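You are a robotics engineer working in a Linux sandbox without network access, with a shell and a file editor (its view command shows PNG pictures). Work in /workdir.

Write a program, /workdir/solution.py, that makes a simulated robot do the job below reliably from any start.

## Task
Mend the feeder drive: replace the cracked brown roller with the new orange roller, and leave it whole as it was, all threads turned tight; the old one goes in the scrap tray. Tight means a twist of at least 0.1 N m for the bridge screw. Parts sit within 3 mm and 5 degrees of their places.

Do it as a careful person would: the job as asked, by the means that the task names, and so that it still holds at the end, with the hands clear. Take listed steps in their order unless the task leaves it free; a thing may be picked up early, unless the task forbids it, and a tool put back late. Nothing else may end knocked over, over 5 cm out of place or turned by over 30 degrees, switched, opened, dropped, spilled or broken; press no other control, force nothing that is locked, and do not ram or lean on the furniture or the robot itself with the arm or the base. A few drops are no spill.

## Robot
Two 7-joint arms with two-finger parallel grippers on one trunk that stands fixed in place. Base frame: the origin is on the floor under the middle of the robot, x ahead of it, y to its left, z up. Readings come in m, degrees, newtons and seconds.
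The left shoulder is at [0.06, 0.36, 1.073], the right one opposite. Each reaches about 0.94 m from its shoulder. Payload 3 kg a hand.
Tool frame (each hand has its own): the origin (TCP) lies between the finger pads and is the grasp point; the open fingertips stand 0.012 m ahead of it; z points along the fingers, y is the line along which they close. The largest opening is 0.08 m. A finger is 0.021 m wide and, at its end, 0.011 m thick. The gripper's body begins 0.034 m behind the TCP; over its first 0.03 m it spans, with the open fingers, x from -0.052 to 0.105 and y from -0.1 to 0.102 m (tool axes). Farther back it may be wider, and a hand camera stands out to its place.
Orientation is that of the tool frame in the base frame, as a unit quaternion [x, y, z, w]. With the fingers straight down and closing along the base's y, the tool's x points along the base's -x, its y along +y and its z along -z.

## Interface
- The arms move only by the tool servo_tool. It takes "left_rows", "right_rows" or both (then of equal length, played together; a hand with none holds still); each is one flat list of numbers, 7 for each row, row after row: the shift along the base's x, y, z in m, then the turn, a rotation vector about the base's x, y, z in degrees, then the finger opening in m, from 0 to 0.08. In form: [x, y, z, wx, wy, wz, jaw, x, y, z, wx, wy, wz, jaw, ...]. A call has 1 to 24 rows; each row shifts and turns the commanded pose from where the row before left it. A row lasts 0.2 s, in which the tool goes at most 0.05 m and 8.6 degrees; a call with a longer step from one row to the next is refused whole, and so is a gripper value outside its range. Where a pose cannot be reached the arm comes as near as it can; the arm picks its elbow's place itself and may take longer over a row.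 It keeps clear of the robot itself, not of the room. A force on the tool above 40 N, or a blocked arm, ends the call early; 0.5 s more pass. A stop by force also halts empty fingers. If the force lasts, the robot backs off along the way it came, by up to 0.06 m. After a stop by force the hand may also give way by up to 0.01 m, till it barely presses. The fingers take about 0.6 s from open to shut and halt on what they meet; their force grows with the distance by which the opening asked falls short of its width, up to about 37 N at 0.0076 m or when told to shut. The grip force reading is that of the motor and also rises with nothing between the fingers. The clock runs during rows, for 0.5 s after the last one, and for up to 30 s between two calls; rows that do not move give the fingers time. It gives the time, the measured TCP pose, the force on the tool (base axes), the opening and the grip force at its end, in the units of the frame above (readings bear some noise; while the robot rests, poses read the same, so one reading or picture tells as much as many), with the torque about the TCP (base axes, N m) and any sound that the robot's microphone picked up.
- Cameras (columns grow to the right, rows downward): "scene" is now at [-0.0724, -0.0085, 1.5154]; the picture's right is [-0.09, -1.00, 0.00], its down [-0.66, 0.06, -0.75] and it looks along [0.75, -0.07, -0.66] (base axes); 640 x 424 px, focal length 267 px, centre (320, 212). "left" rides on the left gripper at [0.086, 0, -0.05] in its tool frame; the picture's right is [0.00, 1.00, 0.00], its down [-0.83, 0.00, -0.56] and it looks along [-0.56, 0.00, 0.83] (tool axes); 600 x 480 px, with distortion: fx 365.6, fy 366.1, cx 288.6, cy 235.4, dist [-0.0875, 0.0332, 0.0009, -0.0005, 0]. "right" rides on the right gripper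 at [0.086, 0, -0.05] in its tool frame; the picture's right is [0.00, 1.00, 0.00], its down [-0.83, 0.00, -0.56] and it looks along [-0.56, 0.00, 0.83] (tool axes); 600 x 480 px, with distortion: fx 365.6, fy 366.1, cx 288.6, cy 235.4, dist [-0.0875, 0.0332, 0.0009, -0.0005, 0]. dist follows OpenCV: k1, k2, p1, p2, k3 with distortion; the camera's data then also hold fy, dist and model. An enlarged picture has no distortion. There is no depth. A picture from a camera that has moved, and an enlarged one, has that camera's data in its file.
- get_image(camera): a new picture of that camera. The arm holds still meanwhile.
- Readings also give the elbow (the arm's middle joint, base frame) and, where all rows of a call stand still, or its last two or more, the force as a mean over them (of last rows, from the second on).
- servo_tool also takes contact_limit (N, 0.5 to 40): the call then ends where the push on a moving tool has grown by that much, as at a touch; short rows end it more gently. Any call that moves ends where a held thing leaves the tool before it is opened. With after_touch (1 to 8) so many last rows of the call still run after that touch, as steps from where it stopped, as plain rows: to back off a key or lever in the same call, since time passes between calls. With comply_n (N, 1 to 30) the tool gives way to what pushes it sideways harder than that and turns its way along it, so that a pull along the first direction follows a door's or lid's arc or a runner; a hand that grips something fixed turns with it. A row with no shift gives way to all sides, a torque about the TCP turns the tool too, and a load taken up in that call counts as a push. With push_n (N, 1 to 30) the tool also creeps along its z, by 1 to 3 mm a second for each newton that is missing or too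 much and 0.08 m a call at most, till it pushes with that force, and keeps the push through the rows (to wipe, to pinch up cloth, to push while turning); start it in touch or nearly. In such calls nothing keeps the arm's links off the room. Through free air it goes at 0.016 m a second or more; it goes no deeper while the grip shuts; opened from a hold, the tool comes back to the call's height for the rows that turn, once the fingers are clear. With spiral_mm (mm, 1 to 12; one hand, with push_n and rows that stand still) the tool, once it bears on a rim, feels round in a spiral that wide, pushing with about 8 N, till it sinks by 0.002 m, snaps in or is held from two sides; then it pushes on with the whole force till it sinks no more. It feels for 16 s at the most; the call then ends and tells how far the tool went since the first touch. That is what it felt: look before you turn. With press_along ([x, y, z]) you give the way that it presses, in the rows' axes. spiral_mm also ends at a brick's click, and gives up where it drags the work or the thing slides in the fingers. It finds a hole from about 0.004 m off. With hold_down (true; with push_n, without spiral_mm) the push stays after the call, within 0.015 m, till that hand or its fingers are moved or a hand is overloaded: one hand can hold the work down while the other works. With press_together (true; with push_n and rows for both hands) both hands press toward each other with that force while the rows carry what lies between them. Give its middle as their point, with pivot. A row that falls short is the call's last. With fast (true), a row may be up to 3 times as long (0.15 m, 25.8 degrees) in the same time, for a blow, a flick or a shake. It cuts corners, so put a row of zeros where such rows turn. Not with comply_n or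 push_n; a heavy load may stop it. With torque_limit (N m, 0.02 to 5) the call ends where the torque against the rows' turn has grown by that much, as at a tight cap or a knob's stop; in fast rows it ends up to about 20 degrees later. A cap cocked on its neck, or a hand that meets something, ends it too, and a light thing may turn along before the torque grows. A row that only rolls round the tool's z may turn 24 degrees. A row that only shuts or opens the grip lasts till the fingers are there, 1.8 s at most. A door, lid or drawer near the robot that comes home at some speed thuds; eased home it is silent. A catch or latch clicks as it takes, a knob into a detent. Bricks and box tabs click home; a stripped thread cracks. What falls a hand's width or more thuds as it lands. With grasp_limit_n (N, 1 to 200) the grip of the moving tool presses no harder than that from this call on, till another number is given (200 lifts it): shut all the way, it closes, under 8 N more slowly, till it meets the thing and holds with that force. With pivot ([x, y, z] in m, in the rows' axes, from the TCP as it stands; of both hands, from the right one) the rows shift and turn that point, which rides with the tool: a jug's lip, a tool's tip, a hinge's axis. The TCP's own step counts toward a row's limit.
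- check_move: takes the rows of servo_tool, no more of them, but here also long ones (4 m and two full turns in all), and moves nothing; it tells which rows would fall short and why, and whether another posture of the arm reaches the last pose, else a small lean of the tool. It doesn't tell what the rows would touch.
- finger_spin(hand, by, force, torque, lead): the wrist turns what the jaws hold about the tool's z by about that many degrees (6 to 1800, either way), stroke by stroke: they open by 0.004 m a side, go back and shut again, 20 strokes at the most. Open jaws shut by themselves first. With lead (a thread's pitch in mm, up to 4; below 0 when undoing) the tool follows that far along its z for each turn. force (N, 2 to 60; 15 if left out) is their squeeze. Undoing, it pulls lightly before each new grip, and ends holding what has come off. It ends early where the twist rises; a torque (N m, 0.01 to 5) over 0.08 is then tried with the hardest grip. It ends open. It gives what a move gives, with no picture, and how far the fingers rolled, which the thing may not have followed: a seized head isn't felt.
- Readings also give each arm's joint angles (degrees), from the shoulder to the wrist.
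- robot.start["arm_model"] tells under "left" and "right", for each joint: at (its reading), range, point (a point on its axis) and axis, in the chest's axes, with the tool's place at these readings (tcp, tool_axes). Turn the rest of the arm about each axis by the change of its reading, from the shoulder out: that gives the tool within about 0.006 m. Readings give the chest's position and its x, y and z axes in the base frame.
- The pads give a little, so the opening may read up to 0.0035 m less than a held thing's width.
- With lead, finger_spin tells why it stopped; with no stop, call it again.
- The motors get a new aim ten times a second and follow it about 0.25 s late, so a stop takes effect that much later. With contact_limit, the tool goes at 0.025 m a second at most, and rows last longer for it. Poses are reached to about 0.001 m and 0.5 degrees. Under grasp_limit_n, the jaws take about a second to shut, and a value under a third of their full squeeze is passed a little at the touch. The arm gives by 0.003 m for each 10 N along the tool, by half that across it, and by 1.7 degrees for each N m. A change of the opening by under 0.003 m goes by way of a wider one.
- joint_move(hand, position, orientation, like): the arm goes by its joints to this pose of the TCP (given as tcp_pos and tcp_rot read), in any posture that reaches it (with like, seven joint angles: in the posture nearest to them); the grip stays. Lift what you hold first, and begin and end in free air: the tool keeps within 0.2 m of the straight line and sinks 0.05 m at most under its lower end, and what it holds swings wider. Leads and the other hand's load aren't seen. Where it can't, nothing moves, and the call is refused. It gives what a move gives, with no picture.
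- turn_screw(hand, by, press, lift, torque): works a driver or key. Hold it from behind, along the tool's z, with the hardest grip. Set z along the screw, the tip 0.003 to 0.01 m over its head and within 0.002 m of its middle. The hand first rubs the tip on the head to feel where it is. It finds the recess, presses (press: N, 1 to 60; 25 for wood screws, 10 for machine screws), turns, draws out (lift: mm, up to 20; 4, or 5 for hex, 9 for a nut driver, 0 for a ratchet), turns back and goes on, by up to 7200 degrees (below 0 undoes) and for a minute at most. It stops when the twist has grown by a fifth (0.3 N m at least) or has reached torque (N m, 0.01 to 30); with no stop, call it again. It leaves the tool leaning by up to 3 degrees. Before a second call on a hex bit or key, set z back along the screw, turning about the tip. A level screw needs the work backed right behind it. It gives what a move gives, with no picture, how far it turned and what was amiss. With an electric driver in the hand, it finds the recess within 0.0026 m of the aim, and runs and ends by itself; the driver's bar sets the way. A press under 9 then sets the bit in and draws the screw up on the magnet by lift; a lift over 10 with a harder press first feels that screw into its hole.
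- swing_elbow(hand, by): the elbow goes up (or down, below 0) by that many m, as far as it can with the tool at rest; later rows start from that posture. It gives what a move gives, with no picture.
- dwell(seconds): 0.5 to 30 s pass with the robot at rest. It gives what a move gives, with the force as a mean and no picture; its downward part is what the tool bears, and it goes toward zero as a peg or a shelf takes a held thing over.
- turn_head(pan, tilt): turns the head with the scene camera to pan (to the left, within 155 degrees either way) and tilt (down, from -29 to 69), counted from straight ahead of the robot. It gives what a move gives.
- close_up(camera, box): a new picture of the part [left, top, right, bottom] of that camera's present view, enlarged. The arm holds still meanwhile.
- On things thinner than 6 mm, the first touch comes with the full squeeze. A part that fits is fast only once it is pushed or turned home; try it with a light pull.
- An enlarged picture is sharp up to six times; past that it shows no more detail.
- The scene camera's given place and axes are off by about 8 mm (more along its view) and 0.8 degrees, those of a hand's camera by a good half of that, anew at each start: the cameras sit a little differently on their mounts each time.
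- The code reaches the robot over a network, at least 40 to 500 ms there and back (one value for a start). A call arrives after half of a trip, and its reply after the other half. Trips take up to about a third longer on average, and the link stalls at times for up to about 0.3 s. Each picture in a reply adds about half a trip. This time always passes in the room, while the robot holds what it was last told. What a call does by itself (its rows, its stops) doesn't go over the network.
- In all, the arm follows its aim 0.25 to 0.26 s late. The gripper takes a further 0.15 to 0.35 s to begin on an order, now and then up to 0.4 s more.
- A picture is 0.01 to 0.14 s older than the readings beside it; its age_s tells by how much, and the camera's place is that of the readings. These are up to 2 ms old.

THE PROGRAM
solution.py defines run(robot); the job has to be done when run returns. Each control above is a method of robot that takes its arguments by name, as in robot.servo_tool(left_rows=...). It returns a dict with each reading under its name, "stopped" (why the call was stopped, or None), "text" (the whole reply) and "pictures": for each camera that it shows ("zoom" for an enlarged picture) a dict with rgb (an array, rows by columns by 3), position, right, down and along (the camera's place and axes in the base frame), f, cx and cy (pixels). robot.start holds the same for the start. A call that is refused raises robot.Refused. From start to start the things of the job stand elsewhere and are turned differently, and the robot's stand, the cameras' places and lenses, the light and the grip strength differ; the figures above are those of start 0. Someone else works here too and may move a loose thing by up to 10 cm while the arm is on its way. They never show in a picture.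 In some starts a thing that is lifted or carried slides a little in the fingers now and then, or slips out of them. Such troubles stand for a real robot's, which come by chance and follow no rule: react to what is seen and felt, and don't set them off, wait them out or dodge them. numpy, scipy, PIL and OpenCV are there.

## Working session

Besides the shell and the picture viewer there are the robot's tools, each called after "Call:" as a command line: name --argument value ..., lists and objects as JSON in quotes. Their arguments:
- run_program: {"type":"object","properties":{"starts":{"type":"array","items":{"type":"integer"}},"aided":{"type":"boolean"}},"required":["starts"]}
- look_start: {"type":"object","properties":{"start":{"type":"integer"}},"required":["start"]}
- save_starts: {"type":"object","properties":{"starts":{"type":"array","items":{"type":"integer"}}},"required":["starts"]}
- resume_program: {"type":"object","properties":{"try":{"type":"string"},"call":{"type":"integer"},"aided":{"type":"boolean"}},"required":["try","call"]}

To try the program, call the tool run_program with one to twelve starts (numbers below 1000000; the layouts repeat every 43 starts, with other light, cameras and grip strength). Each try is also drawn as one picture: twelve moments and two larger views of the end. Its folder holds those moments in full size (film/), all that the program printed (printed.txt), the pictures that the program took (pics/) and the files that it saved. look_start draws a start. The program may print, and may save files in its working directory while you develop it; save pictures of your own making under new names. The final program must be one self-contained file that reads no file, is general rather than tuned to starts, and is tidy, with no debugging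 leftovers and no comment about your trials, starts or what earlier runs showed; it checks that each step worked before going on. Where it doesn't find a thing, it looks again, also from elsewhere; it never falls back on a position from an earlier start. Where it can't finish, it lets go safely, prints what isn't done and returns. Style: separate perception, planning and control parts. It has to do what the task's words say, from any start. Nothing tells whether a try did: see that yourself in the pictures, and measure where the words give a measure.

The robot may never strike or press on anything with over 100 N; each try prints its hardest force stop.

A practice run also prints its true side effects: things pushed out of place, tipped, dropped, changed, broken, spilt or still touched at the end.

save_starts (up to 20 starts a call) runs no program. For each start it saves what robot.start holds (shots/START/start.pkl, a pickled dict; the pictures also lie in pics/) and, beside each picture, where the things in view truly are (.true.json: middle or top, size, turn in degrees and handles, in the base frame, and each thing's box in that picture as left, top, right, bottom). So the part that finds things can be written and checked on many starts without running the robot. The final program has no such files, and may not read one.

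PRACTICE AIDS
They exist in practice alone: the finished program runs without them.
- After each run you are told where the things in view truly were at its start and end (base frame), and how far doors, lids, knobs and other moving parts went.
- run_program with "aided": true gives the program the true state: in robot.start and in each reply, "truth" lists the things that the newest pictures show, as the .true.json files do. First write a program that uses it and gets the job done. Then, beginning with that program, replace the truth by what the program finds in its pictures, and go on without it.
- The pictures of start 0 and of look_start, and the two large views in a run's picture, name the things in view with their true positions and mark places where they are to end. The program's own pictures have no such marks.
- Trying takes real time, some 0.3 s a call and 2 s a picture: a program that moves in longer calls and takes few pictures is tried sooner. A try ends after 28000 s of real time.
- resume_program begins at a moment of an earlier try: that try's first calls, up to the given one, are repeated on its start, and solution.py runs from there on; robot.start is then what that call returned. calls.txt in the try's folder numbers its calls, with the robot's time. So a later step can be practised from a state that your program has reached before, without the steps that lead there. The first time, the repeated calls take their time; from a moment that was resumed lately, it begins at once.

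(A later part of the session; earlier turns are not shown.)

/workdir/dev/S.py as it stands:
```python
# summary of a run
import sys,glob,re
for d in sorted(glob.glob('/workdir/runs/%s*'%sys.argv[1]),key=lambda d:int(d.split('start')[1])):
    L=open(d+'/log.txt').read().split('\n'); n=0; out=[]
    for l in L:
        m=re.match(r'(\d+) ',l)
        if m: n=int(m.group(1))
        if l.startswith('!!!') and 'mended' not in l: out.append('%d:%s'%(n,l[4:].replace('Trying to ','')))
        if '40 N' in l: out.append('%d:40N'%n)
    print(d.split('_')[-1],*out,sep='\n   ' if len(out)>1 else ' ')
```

Call:
run_program --starts '[43,44,48,49,50,51,53,55,56,58,59,61]' --aided true

```text
start 43: the program ran to its end; ended at 906 s after 447 calls; force stops 0; side effects: none; picture: runs/054_start43/film.png
truly, at the start (base frame, m): feeder drive base middle [0.826, -0.167, 0.767], turned -36.0 degrees; tape sprocket middle [0.808, -0.154, 0.772], turned -36.0 degrees; new orange roller middle [0.697, -0.413, 0.749], turned -144.0 degrees; brass spacer middle [0.844, -0.18, 0.781], turned -36.0 degrees; steel bridge middle [0.826, -0.167, 0.797], turned -36.0 degrees; bridge screw middle [0.77, -0.126, 0.789], turned -36.0 degrees; bridge screw middle [0.883, -0.208, 0.789], turned -36.0 degrees; cracked brown roller middle [0.844, -0.18, 0.768], turned -36.0 degrees; scrap top [0.78, 0.055, 0.744], turned 74.0 degrees; cross screwdriver middle [0.832, -0.355, 0.846], turned -107.0 degrees; scrap tray middle [0.78, 0.055, 0.755], turned 74.0 degrees
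truly, at the end (base frame, m): feeder drive base middle [0.825, -0.168, 0.767], turned -34.0 degrees; tape sprocket middle [0.807, -0.156, 0.772], turned -34.0 degrees; new orange roller middle [0.844, -0.181, 0.768], turned -98.0 degrees; brass spacer middle [0.844, -0.181, 0.781], turned 137.0 degrees; steel bridge middle [0.825, -0.168, 0.797], turned -35.0 degrees; bridge screw middle [0.767, -0.129, 0.789], turned -151.0 degrees; bridge screw middle [0.883, -0.208, 0.789], turned -28.0 degrees; cracked brown roller middle [0.786, 0.054, 0.753], turned -6.0 degrees; scrap top [0.781, 0.055, 0.744], turned 74.0 degrees
Trying to put the drive back in its place: the drive won't slide
The feeder drive is mended.

start 44: the program ran to its end; ended at 1626 s after 769 calls; force stops 0; side effects: none; picture: runs/054_start44/film.png
truly, at the start (base frame, m): feeder drive base middle [0.73, -0.023, 0.767], turned -139.0 degrees; tape sprocket middle [0.747, -0.008, 0.772], turned -139.0 degrees; new orange roller middle [0.701, -0.25, 0.749], turned -16.0 degrees; brass spacer middle [0.713, -0.038, 0.781], turned -139.0 degrees; steel bridge middle [0.73, -0.023, 0.797], turned -139.0 degrees; bridge screw middle [0.782, 0.023, 0.789], turned -139.0 degrees; bridge screw middle [0.677, -0.069, 0.789], turned -139.0 degrees; cracked brown roller middle [0.713, -0.038, 0.768], turned -139.0 degrees; scrap top [0.85, 0.3, 0.744], turned -90.0 degrees; cross screwdriver middle [0.832, -0.255, 0.846], turned -107.0 degrees; scrap tray middle [0.85, 0.3, 0.755], turned -90.0 degrees
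truly, at the end (base frame, m): feeder drive base middle [0.706, -0.102, 0.767], turned -139.0 degrees; tape sprocket middle [0.723, -0.087, 0.772], turned -139.0 degrees; new orange roller middle [0.689, -0.116, 0.768], turned 15.0 degrees; brass spacer middle [0.689, -0.116, 0.781], turned 163.0 degrees; steel bridge middle [0.706, -0.102, 0.797], turned -140.0 degrees; bridge screw middle [0.676, -0.371, 0.744], turned 161.0 degrees; bridge screw middle [0.654, -0.148, 0.789], turned 48.0 degrees; cracked brown roller middle [0.857, 0.299, 0.753], turned -168.0 degrees; scrap top [0.851, 0.3, 0.744], turned -90.0 degrees
Trying to put in the second screw: can't find the screw
Trying to put in the second screw: something is in the way of the screw
Trying to put in the second screw: can't find the screw
Trying to put in the second screw: can't find the screw
Trying to put in the second screw: can't find the screw
Not done: put in the second screw; tighten the screws; put the screwdriver back; put the drive back in its place

start 48: the program ran to its end; ended at 888 s after 386 calls; force stops 1, the hardest at 40 N; side effects: none; picture: runs/054_start48/film.png
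truly, at the start (base frame, m): feeder drive base middle [0.647, 0.029, 0.767], turned -78.0 degrees; tape sprocket middle [0.642, 0.051, 0.772], turned -78.0 degrees; new orange roller middle [0.718, -0.181, 0.749], turned -25.0 degrees; brass spacer middle [0.651, 0.007, 0.781], turned -78.0 degrees; steel bridge middle [0.647, 0.029, 0.797], turned -78.0 degrees; bridge screw middle [0.632, 0.097, 0.789], turned -78.0 degrees; bridge screw middle [0.661, -0.04, 0.789], turned -78.0 degrees; cracked brown roller middle [0.651, 0.007, 0.768], turned -78.0 degrees; scrap top [0.8, 0.25, 0.744], turned -90.0 degrees; cross screwdriver middle [0.782, -0.306, 0.846], turned -107.0 degrees; scrap tray middle [0.8, 0.25, 0.755], turned -90.0 degrees
truly, at the end (base frame, m): feeder drive base middle [0.646, 0.027, 0.767], turned -80.0 degrees; tape sprocket middle [0.642, 0.049, 0.772], turned -80.0 degrees; new orange roller middle [0.649, 0.004, 0.768], turned -25.0 degrees; steel bridge middle [0.646, 0.026, 0.797], turned -81.0 degrees; bridge screw middle [0.658, -0.042, 0.789], turned -125.0 degrees; cracked brown roller middle [0.804, 0.248, 0.753], turned -4.0 degrees; scrap top [0.8, 0.25, 0.744], turned -90.0 degrees; cross screwdriver middle [0.778, -0.306, 0.846], turned -85.0 degrees
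The feeder drive is mended.

start 49: the program ran to its end; ended at 1037 s after 495 calls; force stops 1, the hardest at 40 N; side effects: none; picture: runs/054_start49/film.png
truly, at the start (base frame, m): feeder drive base middle [0.735, -0.167, 0.767], turned -45.0 degrees; tape sprocket middle [0.719, -0.151, 0.772], turned -45.0 degrees; new orange roller middle [0.646, -0.349, 0.749], turned 78.0 degrees; brass spacer middle [0.751, -0.182, 0.781], turned -45.0 degrees; steel bridge middle [0.735, -0.167, 0.797], turned -45.0 degrees; bridge screw middle [0.685, -0.117, 0.789], turned -45.0 degrees; bridge screw middle [0.785, -0.216, 0.789], turned -45.0 degrees; cracked brown roller middle [0.751, -0.182, 0.768], turned -45.0 degrees; scrap top [0.85, 0.2, 0.744], turned -90.0 degrees; cross screwdriver middle [0.832, -0.355, 0.846], turned -107.0 degrees; scrap tray middle [0.85, 0.2, 0.755], turned -90.0 degrees
truly, at the end (base frame, m): feeder drive base middle [0.732, -0.163, 0.767], turned -44.0 degrees; tape sprocket middle [0.717, -0.147, 0.772], turned -44.0 degrees; new orange roller middle [0.748, -0.178, 0.768], turned -125.0 degrees; brass spacer middle [0.748, -0.178, 0.781], turned -20.0 degrees; steel bridge middle [0.732, -0.162, 0.797], turned -45.0 degrees; bridge screw middle [0.682, -0.114, 0.789], turned -176.0 degrees; bridge screw middle [0.783, -0.211, 0.789], turned 128.0 degrees; cracked brown roller middle [0.856, 0.199, 0.753], turned -75.0 degrees; scrap top [0.85, 0.2, 0.744], turned -90.0 degrees
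Trying to put in the second screw: the screw has tipped in the fingers
The feeder drive is mended.

start 50: the program ran to its end; ended at 884 s after 418 calls; force stops 0; side effects: none; picture: runs/054_start50/film.png
truly, at the start (base frame, m): feeder drive base middle [0.677, -0.026, 0.767], turned -68.0 degrees; tape sprocket middle [0.668, -0.005, 0.772], turned -68.0 degrees; new orange roller middle [0.685, -0.271, 0.749], turned -131.0 degrees; brass spacer middle [0.685, -0.047, 0.781], turned -68.0 degrees; steel bridge middle [0.677, -0.026, 0.797], turned -68.0 degrees; bridge screw middle [0.651, 0.039, 0.789], turned -68.0 degrees; bridge screw middle [0.703, -0.091, 0.789], turned -68.0 degrees; cracked brown roller middle [0.685, -0.047, 0.768], turned -68.0 degrees; scrap top [0.8, 0.25, 0.744], turned -90.0 degrees; cross screwdriver middle [0.782, -0.306, 0.846], turned -107.0 degrees; scrap tray middle [0.8, 0.25, 0.755], turned -90.0 degrees
truly, at the end (base frame, m): feeder drive base middle [0.676, -0.026, 0.767], turned -67.0 degrees; tape sprocket middle [0.668, -0.005, 0.772], turned -67.0 degrees; new orange roller middle [0.685, -0.046, 0.768], turned -58.0 degrees; brass spacer middle [0.685, -0.047, 0.781], turned 180.0 degrees; steel bridge middle [0.676, -0.026, 0.797], turned -67.0 degrees; bridge screw middle [0.703, -0.09, 0.789], turned 122.0 degrees; cracked brown roller middle [0.797, 0.249, 0.753], turned -68.0 degrees; scrap top [0.801, 0.25, 0.744], turned -90.0 degrees; cross screwdriver middle [0.781, -0.308, 0.846], turned -110.0 degrees
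The feeder drive is mended.

start 51: the program ran to its end; ended at 1331 s after 588 calls; force stops 0; side effects: none; picture: runs/054_start51/film.png
truly, at the start (base frame, m): feeder drive base middle [0.768, 0.011, 0.767], turned -93.0 degrees; tape sprocket middle [0.769, 0.034, 0.772], turned -93.0 degrees; new orange roller middle [0.687, -0.245, 0.749], turned -51.0 degrees; brass spacer middle [0.767, -0.011, 0.781], turned -93.0 degrees; steel bridge middle [0.768, 0.011, 0.797], turned -93.0 degrees; bridge screw middle [0.772, 0.081, 0.789], turned -93.0 degrees; bridge screw middle [0.764, -0.059, 0.789], turned -93.0 degrees; cracked brown roller middle [0.767, -0.011, 0.768], turned -93.0 degrees; scrap top [0.85, 0.3, 0.744], turned -90.0 degrees; cross screwdriver middle [0.832, -0.255, 0.846], turned -107.0 degrees; scrap tray middle [0.85, 0.3, 0.755], turned -90.0 degrees
truly, at the end (base frame, m): feeder drive base middle [0.699, -0.027, 0.767], turned -93.0 degrees; tape sprocket middle [0.7, -0.004, 0.772], turned -94.0 degrees; new orange roller middle [0.698, -0.049, 0.768], turned 25.0 degrees; brass spacer middle [0.698, -0.049, 0.781], turned -83.0 degrees; steel bridge middle [0.699, -0.027, 0.797], turned -93.0 degrees; bridge screw middle [0.706, -0.38, 0.746], turned -84.0 degrees; bridge screw middle [0.696, -0.293, 0.744], turned 42.0 degrees; cracked brown roller middle [0.855, 0.299, 0.753], turned -5.0 degrees; scrap top [0.85, 0.3, 0.744], turned -90.0 degrees
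Trying to take out the second screw: the right hand was stopped on its way
Trying to put in the first screw: the screw slipped out of the fingers
Trying to put in the first screw: can't find the screw
Trying to put in the first screw: the left hand can't get where it should
Trying to put in the first screw: can't find the screw
Trying to put in the first screw: can't find the screw
Not done: put in the first screw; put in the second screw; tighten the screws; put the screwdriver back; put the drive back in its place

start 53: the program ran to its end; ended at 1005 s after 559 calls; force stops 1, the hardest at 40 N; side effects: none; picture: runs/054_start53/film.png
truly, at the start (base frame, m): feeder drive base middle [0.743, -0.002, 0.767], turned -93.0 degrees; tape sprocket middle [0.745, 0.02, 0.772], turned -93.0 degrees; new orange roller middle [0.667, -0.179, 0.749], turned 127.0 degrees; brass spacer middle [0.742, -0.025, 0.781], turned -93.0 degrees; steel bridge middle [0.743, -0.002, 0.797], turned -93.0 degrees; bridge screw middle [0.747, 0.068, 0.789], turned -93.0 degrees; bridge screw middle [0.74, -0.072, 0.789], turned -93.0 degrees; cracked brown roller middle [0.742, -0.025, 0.768], turned -93.0 degrees; scrap top [0.85, 0.3, 0.744], turned -90.0 degrees; cross screwdriver middle [0.832, -0.256, 0.846], turned -107.0 degrees
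truly, at the end (base frame, m): feeder drive base middle [0.743, -0.002, 0.767], turned -93.0 degrees; tape sprocket middle [0.744, 0.02, 0.772], turned -94.0 degrees; new orange roller middle [0.741, -0.024, 0.768], turned 174.0 degrees; brass spacer middle [0.742, -0.024, 0.781], turned -82.0 degrees; steel bridge middle [0.743, -0.003, 0.797], turned -94.0 degrees; bridge screw middle [0.739, -0.072, 0.789], turned -130.0 degrees; cracked brown roller middle [0.854, 0.298, 0.753], turned 176.0 degrees; scrap top [0.85, 0.3, 0.744], turned -90.0 degrees
Trying to put on the new roller: the new roller doesn't go on its pin
Trying to put on the bridge: the bridge slipped out of the fingers
The feeder drive is mended.

start 55: the program ran to its end; ended at 129 s after 60 calls; force stops 0; side effects: none; picture: runs/054_start55/film.png
truly, at the start (base frame, m): feeder drive base middle [0.765, -0.005, 0.767], turned -116.0 degrees; tape sprocket middle [0.775, 0.015, 0.772], turned -116.0 degrees; new orange roller middle [0.688, -0.18, 0.749], turned -73.0 degrees; brass spacer middle [0.755, -0.026, 0.781], turned -116.0 degrees; steel bridge middle [0.765, -0.005, 0.797], turned -116.0 degrees; bridge screw middle [0.795, 0.058, 0.789], turned -116.0 degrees; bridge screw middle [0.735, -0.068, 0.789], turned -116.0 degrees; cracked brown roller middle [0.755, -0.026, 0.768], turned -116.0 degrees; scrap top [0.8, 0.25, 0.744], turned -90.0 degrees; cross screwdriver middle [0.782, -0.306, 0.846], turned -107.0 degrees; scrap tray middle [0.8, 0.25, 0.755], turned -90.0 degrees
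truly, at the end (base frame, m): feeder drive base middle [0.765, -0.005, 0.767], turned -116.0 degrees; tape sprocket middle [0.775, 0.015, 0.772], turned -116.0 degrees; new orange roller middle [0.688, -0.18, 0.749], turned -73.0 degrees; brass spacer middle [0.755, -0.026, 0.781], turned -116.0 degrees; steel bridge middle [0.765, -0.005, 0.797], turned -116.0 degrees; bridge screw middle [0.795, 0.058, 0.789], turned -116.0 degrees; bridge screw middle [0.735, -0.068, 0.789], turned -116.0 degrees; cracked brown roller middle [0.755, -0.026, 0.768], turned -116.0 degrees; scrap top [0.8, 0.25, 0.744], turned -90.0 degrees; cross screwdriver middle [0.782, -0.306, 0.846], turned -107.0 degrees
Trying to bring the drive within reach: the fingers missed the knob
Trying to bring the drive within reach: the fingers missed the knob
Trying to bring the drive within reach: the fingers missed the knob
Trying to bring the drive within reach: the fingers missed the knob
Trying to bring the drive within reach: the fingers missed the knob
Not done: bring the drive within reach; take out the first screw; take out the second screw; take off the bridge; take off the spacer; take off the cracked roller; put the cracked roller in the scrap tray; put on the new roller; put on the spacer; put on the bridge; put in the first screw; put in the second screw; tighten the screws; put the screwdriver back; put the drive back in its place

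start 56: the program ran to its end; ended at 850 s after 435 calls; force stops 0; side effects: none; picture: runs/054_start56/film.png
truly, at the start (base frame, m): feeder drive base middle [0.7, -0.016, 0.767], turned -73.0 degrees; tape sprocket middle [0.693, 0.005, 0.772], turned -73.0 degrees; new orange roller middle [0.673, -0.286, 0.749], turned -115.0 degrees; brass spacer middle [0.706, -0.038, 0.781], turned -73.0 degrees; steel bridge middle [0.7, -0.016, 0.797], turned -73.0 degrees; bridge screw middle [0.68, 0.051, 0.789], turned -73.0 degrees; bridge screw middle [0.72, -0.084, 0.789], turned -73.0 degrees; cracked brown roller middle [0.706, -0.038, 0.768], turned -73.0 degrees; scrap top [0.8, 0.25, 0.744], turned -90.0 degrees; cross screwdriver middle [0.782, -0.306, 0.846], turned -107.0 degrees; scrap tray middle [0.8, 0.25, 0.755], turned -90.0 degrees
truly, at the end (base frame, m): feeder drive base middle [0.698, -0.017, 0.767], turned -74.0 degrees; tape sprocket middle [0.692, 0.004, 0.772], turned -74.0 degrees; new orange roller middle [0.704, -0.04, 0.768], turned -49.0 degrees; brass spacer middle [0.704, -0.039, 0.781], turned -74.0 degrees; steel bridge middle [0.698, -0.017, 0.797], turned -73.0 degrees; bridge screw middle [0.736, -0.17, 0.746], turned 146.0 degrees; bridge screw middle [0.65, -0.166, 0.744], turned 85.0 degrees; cracked brown roller middle [0.803, 0.249, 0.753], turned -135.0 degrees; scrap top [0.8, 0.25, 0.744], turned -90.0 degrees; cross screwdriver middle [0.782, -0.306, 0.846], turned -107.0 degrees
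Trying to take off the cracked roller: something is in the way of the cracked roller
Trying to put in the first screw: something is in the way of the screw
Trying to put in the first screw: something is in the way of the screw
Trying to put in the first screw: something is in the way of the screw
Trying to put in the first screw: something is in the way of the screw
Trying to put in the first screw: something is in the way of the screw
Not done: put in the first screw; put in the second screw; tighten the screws; put the screwdriver back; put the drive back in its place

start 58: the program ran to its end; ended at 870 s after 465 calls; force stops 0; side effects: none; picture: runs/054_start58/film.png
truly, at the start (base frame, m): feeder drive base middle [0.797, -0.076, 0.767], turned -121.0 degrees; tape sprocket middle [0.809, -0.057, 0.772], turned -121.0 degrees; new orange roller middle [0.712, -0.273, 0.749], turned 65.0 degrees; brass spacer middle [0.785, -0.095, 0.781], turned -121.0 degrees; steel bridge middle [0.797, -0.076, 0.797], turned -121.0 degrees; bridge screw middle [0.833, -0.016, 0.789], turned -121.0 degrees; bridge screw middle [0.76, -0.136, 0.789], turned -121.0 degrees; cracked brown roller middle [0.785, -0.095, 0.768], turned -121.0 degrees; scrap top [0.85, 0.2, 0.744], turned -90.0 degrees; cross screwdriver middle [0.832, -0.356, 0.846], turned -107.0 degrees; scrap tray middle [0.85, 0.2, 0.755], turned -90.0 degrees
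truly, at the end (base frame, m): feeder drive base middle [0.796, -0.075, 0.767], turned -122.0 degrees; tape sprocket middle [0.808, -0.056, 0.772], turned -122.0 degrees; new orange roller middle [0.784, -0.094, 0.768], turned -67.0 degrees; steel bridge middle [0.796, -0.075, 0.797], turned -122.0 degrees; bridge screw middle [0.833, -0.016, 0.789], turned 134.0 degrees; bridge screw middle [0.759, -0.135, 0.789], turned 173.0 degrees; cracked brown roller middle [0.859, 0.198, 0.753], turned 165.0 degrees; scrap top [0.85, 0.2, 0.744], turned -90.0 degrees
Trying to put on the bridge: the bridge slipped out of the fingers
The feeder drive is mended.

start 59: the program ran to its end; ended at 983 s after 468 calls; force stops 1, the hardest at 40 N; side effects: none; picture: runs/054_start59/film.png
truly, at the start (base frame, m): feeder drive base middle [0.715, 0.024, 0.767], turned -115.0 degrees; tape sprocket middle [0.725, 0.044, 0.772], turned -115.0 degrees; new orange roller middle [0.795, -0.226, 0.749], turned 124.0 degrees; brass spacer middle [0.706, 0.004, 0.781], turned -115.0 degrees; steel bridge middle [0.715, 0.024, 0.797], turned -115.0 degrees; bridge screw middle [0.745, 0.087, 0.789], turned -115.0 degrees; bridge screw middle [0.685, -0.039, 0.789], turned -115.0 degrees; cracked brown roller middle [0.706, 0.004, 0.768], turned -115.0 degrees; scrap top [0.85, 0.25, 0.744], turned -90.0 degrees; cross screwdriver middle [0.832, -0.305, 0.846], turned -107.0 degrees; scrap tray middle [0.85, 0.25, 0.755], turned -90.0 degrees
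truly, at the end (base frame, m): feeder drive base middle [0.715, 0.023, 0.767], turned -115.0 degrees; tape sprocket middle [0.725, 0.044, 0.772], turned -115.0 degrees; new orange roller middle [0.706, 0.003, 0.768], turned -135.0 degrees; steel bridge middle [0.715, 0.023, 0.797], turned -116.0 degrees; bridge screw middle [0.685, -0.04, 0.789], turned -180.0 degrees; cracked brown roller middle [0.855, 0.246, 0.753], turned -177.0 degrees; scrap top [0.85, 0.25, 0.744], turned -90.0 degrees
Trying to put on the new roller: the new roller has tipped in the fingers
The feeder drive is mended.

start 61: the program ran to its end; ended at 908 s after 449 calls; force stops 2, the hardest at 40 N; side effects: none; picture: runs/054_start61/film.png
truly, at the start (base frame, m): feeder drive base middle [0.776, -0.075, 0.767], turned -83.0 degrees; tape sprocket middle [0.773, -0.053, 0.772], turned -83.0 degrees; new orange roller middle [0.646, -0.114, 0.749], turned 17.0 degrees; brass spacer middle [0.779, -0.097, 0.781], turned -83.0 degrees; steel bridge middle [0.776, -0.075, 0.797], turned -83.0 degrees; bridge screw middle [0.767, -0.006, 0.789], turned -83.0 degrees; bridge screw middle [0.785, -0.145, 0.789], turned -83.0 degrees; cracked brown roller middle [0.779, -0.097, 0.768], turned -83.0 degrees; scrap top [0.85, 0.15, 0.744], turned -90.0 degrees; cross screwdriver middle [0.832, -0.405, 0.846], turned -107.0 degrees; scrap tray middle [0.85, 0.15, 0.755], turned -90.0 degrees
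truly, at the end (base frame, m): feeder drive base middle [0.774, -0.079, 0.767], turned -81.0 degrees; tape sprocket middle [0.77, -0.057, 0.772], turned -81.0 degrees; new orange roller middle [0.777, -0.101, 0.768], turned 89.0 degrees; brass spacer middle [0.777, -0.101, 0.781], turned -74.0 degrees; steel bridge middle [0.774, -0.079, 0.797], turned -82.0 degrees; bridge screw middle [0.763, -0.01, 0.789], turned -91.0 degrees; bridge screw middle [0.784, -0.148, 0.789], turned -129.0 degrees; cracked brown roller middle [0.856, 0.148, 0.753], turned 172.0 degrees; scrap top [0.85, 0.15, 0.744], turned -90.0 degrees; cross screwdriver middle [0.831, -0.408, 0.846], turned -104.0 degrees
Trying to take off the bridge: the bridge slipped out of the fingers
Trying to put in the first screw: the fingers missed the screw
Trying to put the drive back in its place: the drive won't slide
The feeder drive is mended.
```

```bash
cd /workdir; ls; wc -l src/*; python3 dev/S.py 054 | head -80
```

```text
__pycache__
dev
m.png
m1.png
m2.png
mont.py
o.txt
pics
reach.py
runs
shots
solution.py
src
start0
truth20.txt
  103 src/1_geometry.py
  128 src/2_things.py
  470 src/3_perception.py
  263 src/4_planning.py
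  189 src/5_control.py
  543 src/6_job.py
 1696 total
start43 439:put the drive back in its place: the drive won't slide
start44
   405:put in the second screw: can't find the screw
   485:put in the second screw: something is in the way of the screw
   569:put in the second screw: can't find the screw
   668:put in the second screw: can't find the screw
   764:put in the second screw: can't find the screw
   769:Not done: put in the second screw; tighten the screws; put the screwdriver back; put the drive back in its place
start48 262:40N
start49
   303:put in the second screw: the screw has tipped in the fingers
   416:40N
start50
start51
   92:take out the second screw: the right hand was stopped on its way
   253:put in the first screw: the screw slipped out of the fingers
   330:put in the first screw: can't find the screw
   410:put in the first screw: the left hand can't get where it should
   502:put in the first screw: can't find the screw
   582:put in the first screw: can't find the screw
   588:Not done: put in the first screw; put in the second screw; tighten the screws; put the screwdriver back; put the drive back in its place
start53
   283:put on the new roller: the new roller doesn't go on its pin
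   333:put on the bridge: the bridge slipped out of the fingers
   416:40N
start55
   22:bring the drive within reach: the fingers missed the knob
   30:bring the drive within reach: the fingers missed the knob
   38:bring the drive within reach: the fingers missed the knob
   46:bring the drive within reach: the fingers missed the knob
   54:bring the drive within reach: the fingers missed the knob
   60:Not done: bring the drive within reach; take out the first screw; take out the second screw; take off the bridge; take off the spacer; take off the cracked roller; put the cracked roller in the scrap tray; put on the new roller; put on the spacer; put on the bridge; put in the first screw; put in the second screw; tighten the screws; put the screwdriver back; put the drive back in its place
start56
   159:take off the cracked roller: something is in the way of the cracked roller
   313:put in the first screw: something is in the way of the screw
   325:put in the first screw: something is in the way of the screw
   412:put in the first screw: something is in the way of the screw
   420:put in the first screw: something is in the way of the screw
   429:put in the first screw: something is in the way of the screw
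   435:Not done: put in the first screw; put in the second screw; tighten the screws; put the screwdriver back; put the drive back in its place
start58 220:put on the bridge: the bridge slipped out of the fingers
start59
   224:put on the new roller: the new roller has tipped in the fingers
   328:40N
start61
   128:take off the bridge: the bridge slipped out of the fingers
   277:40N
   277:put in the first screw: the fingers missed the screw
   350:40N
   440:put the drive back in its place: the drive won't slide
```

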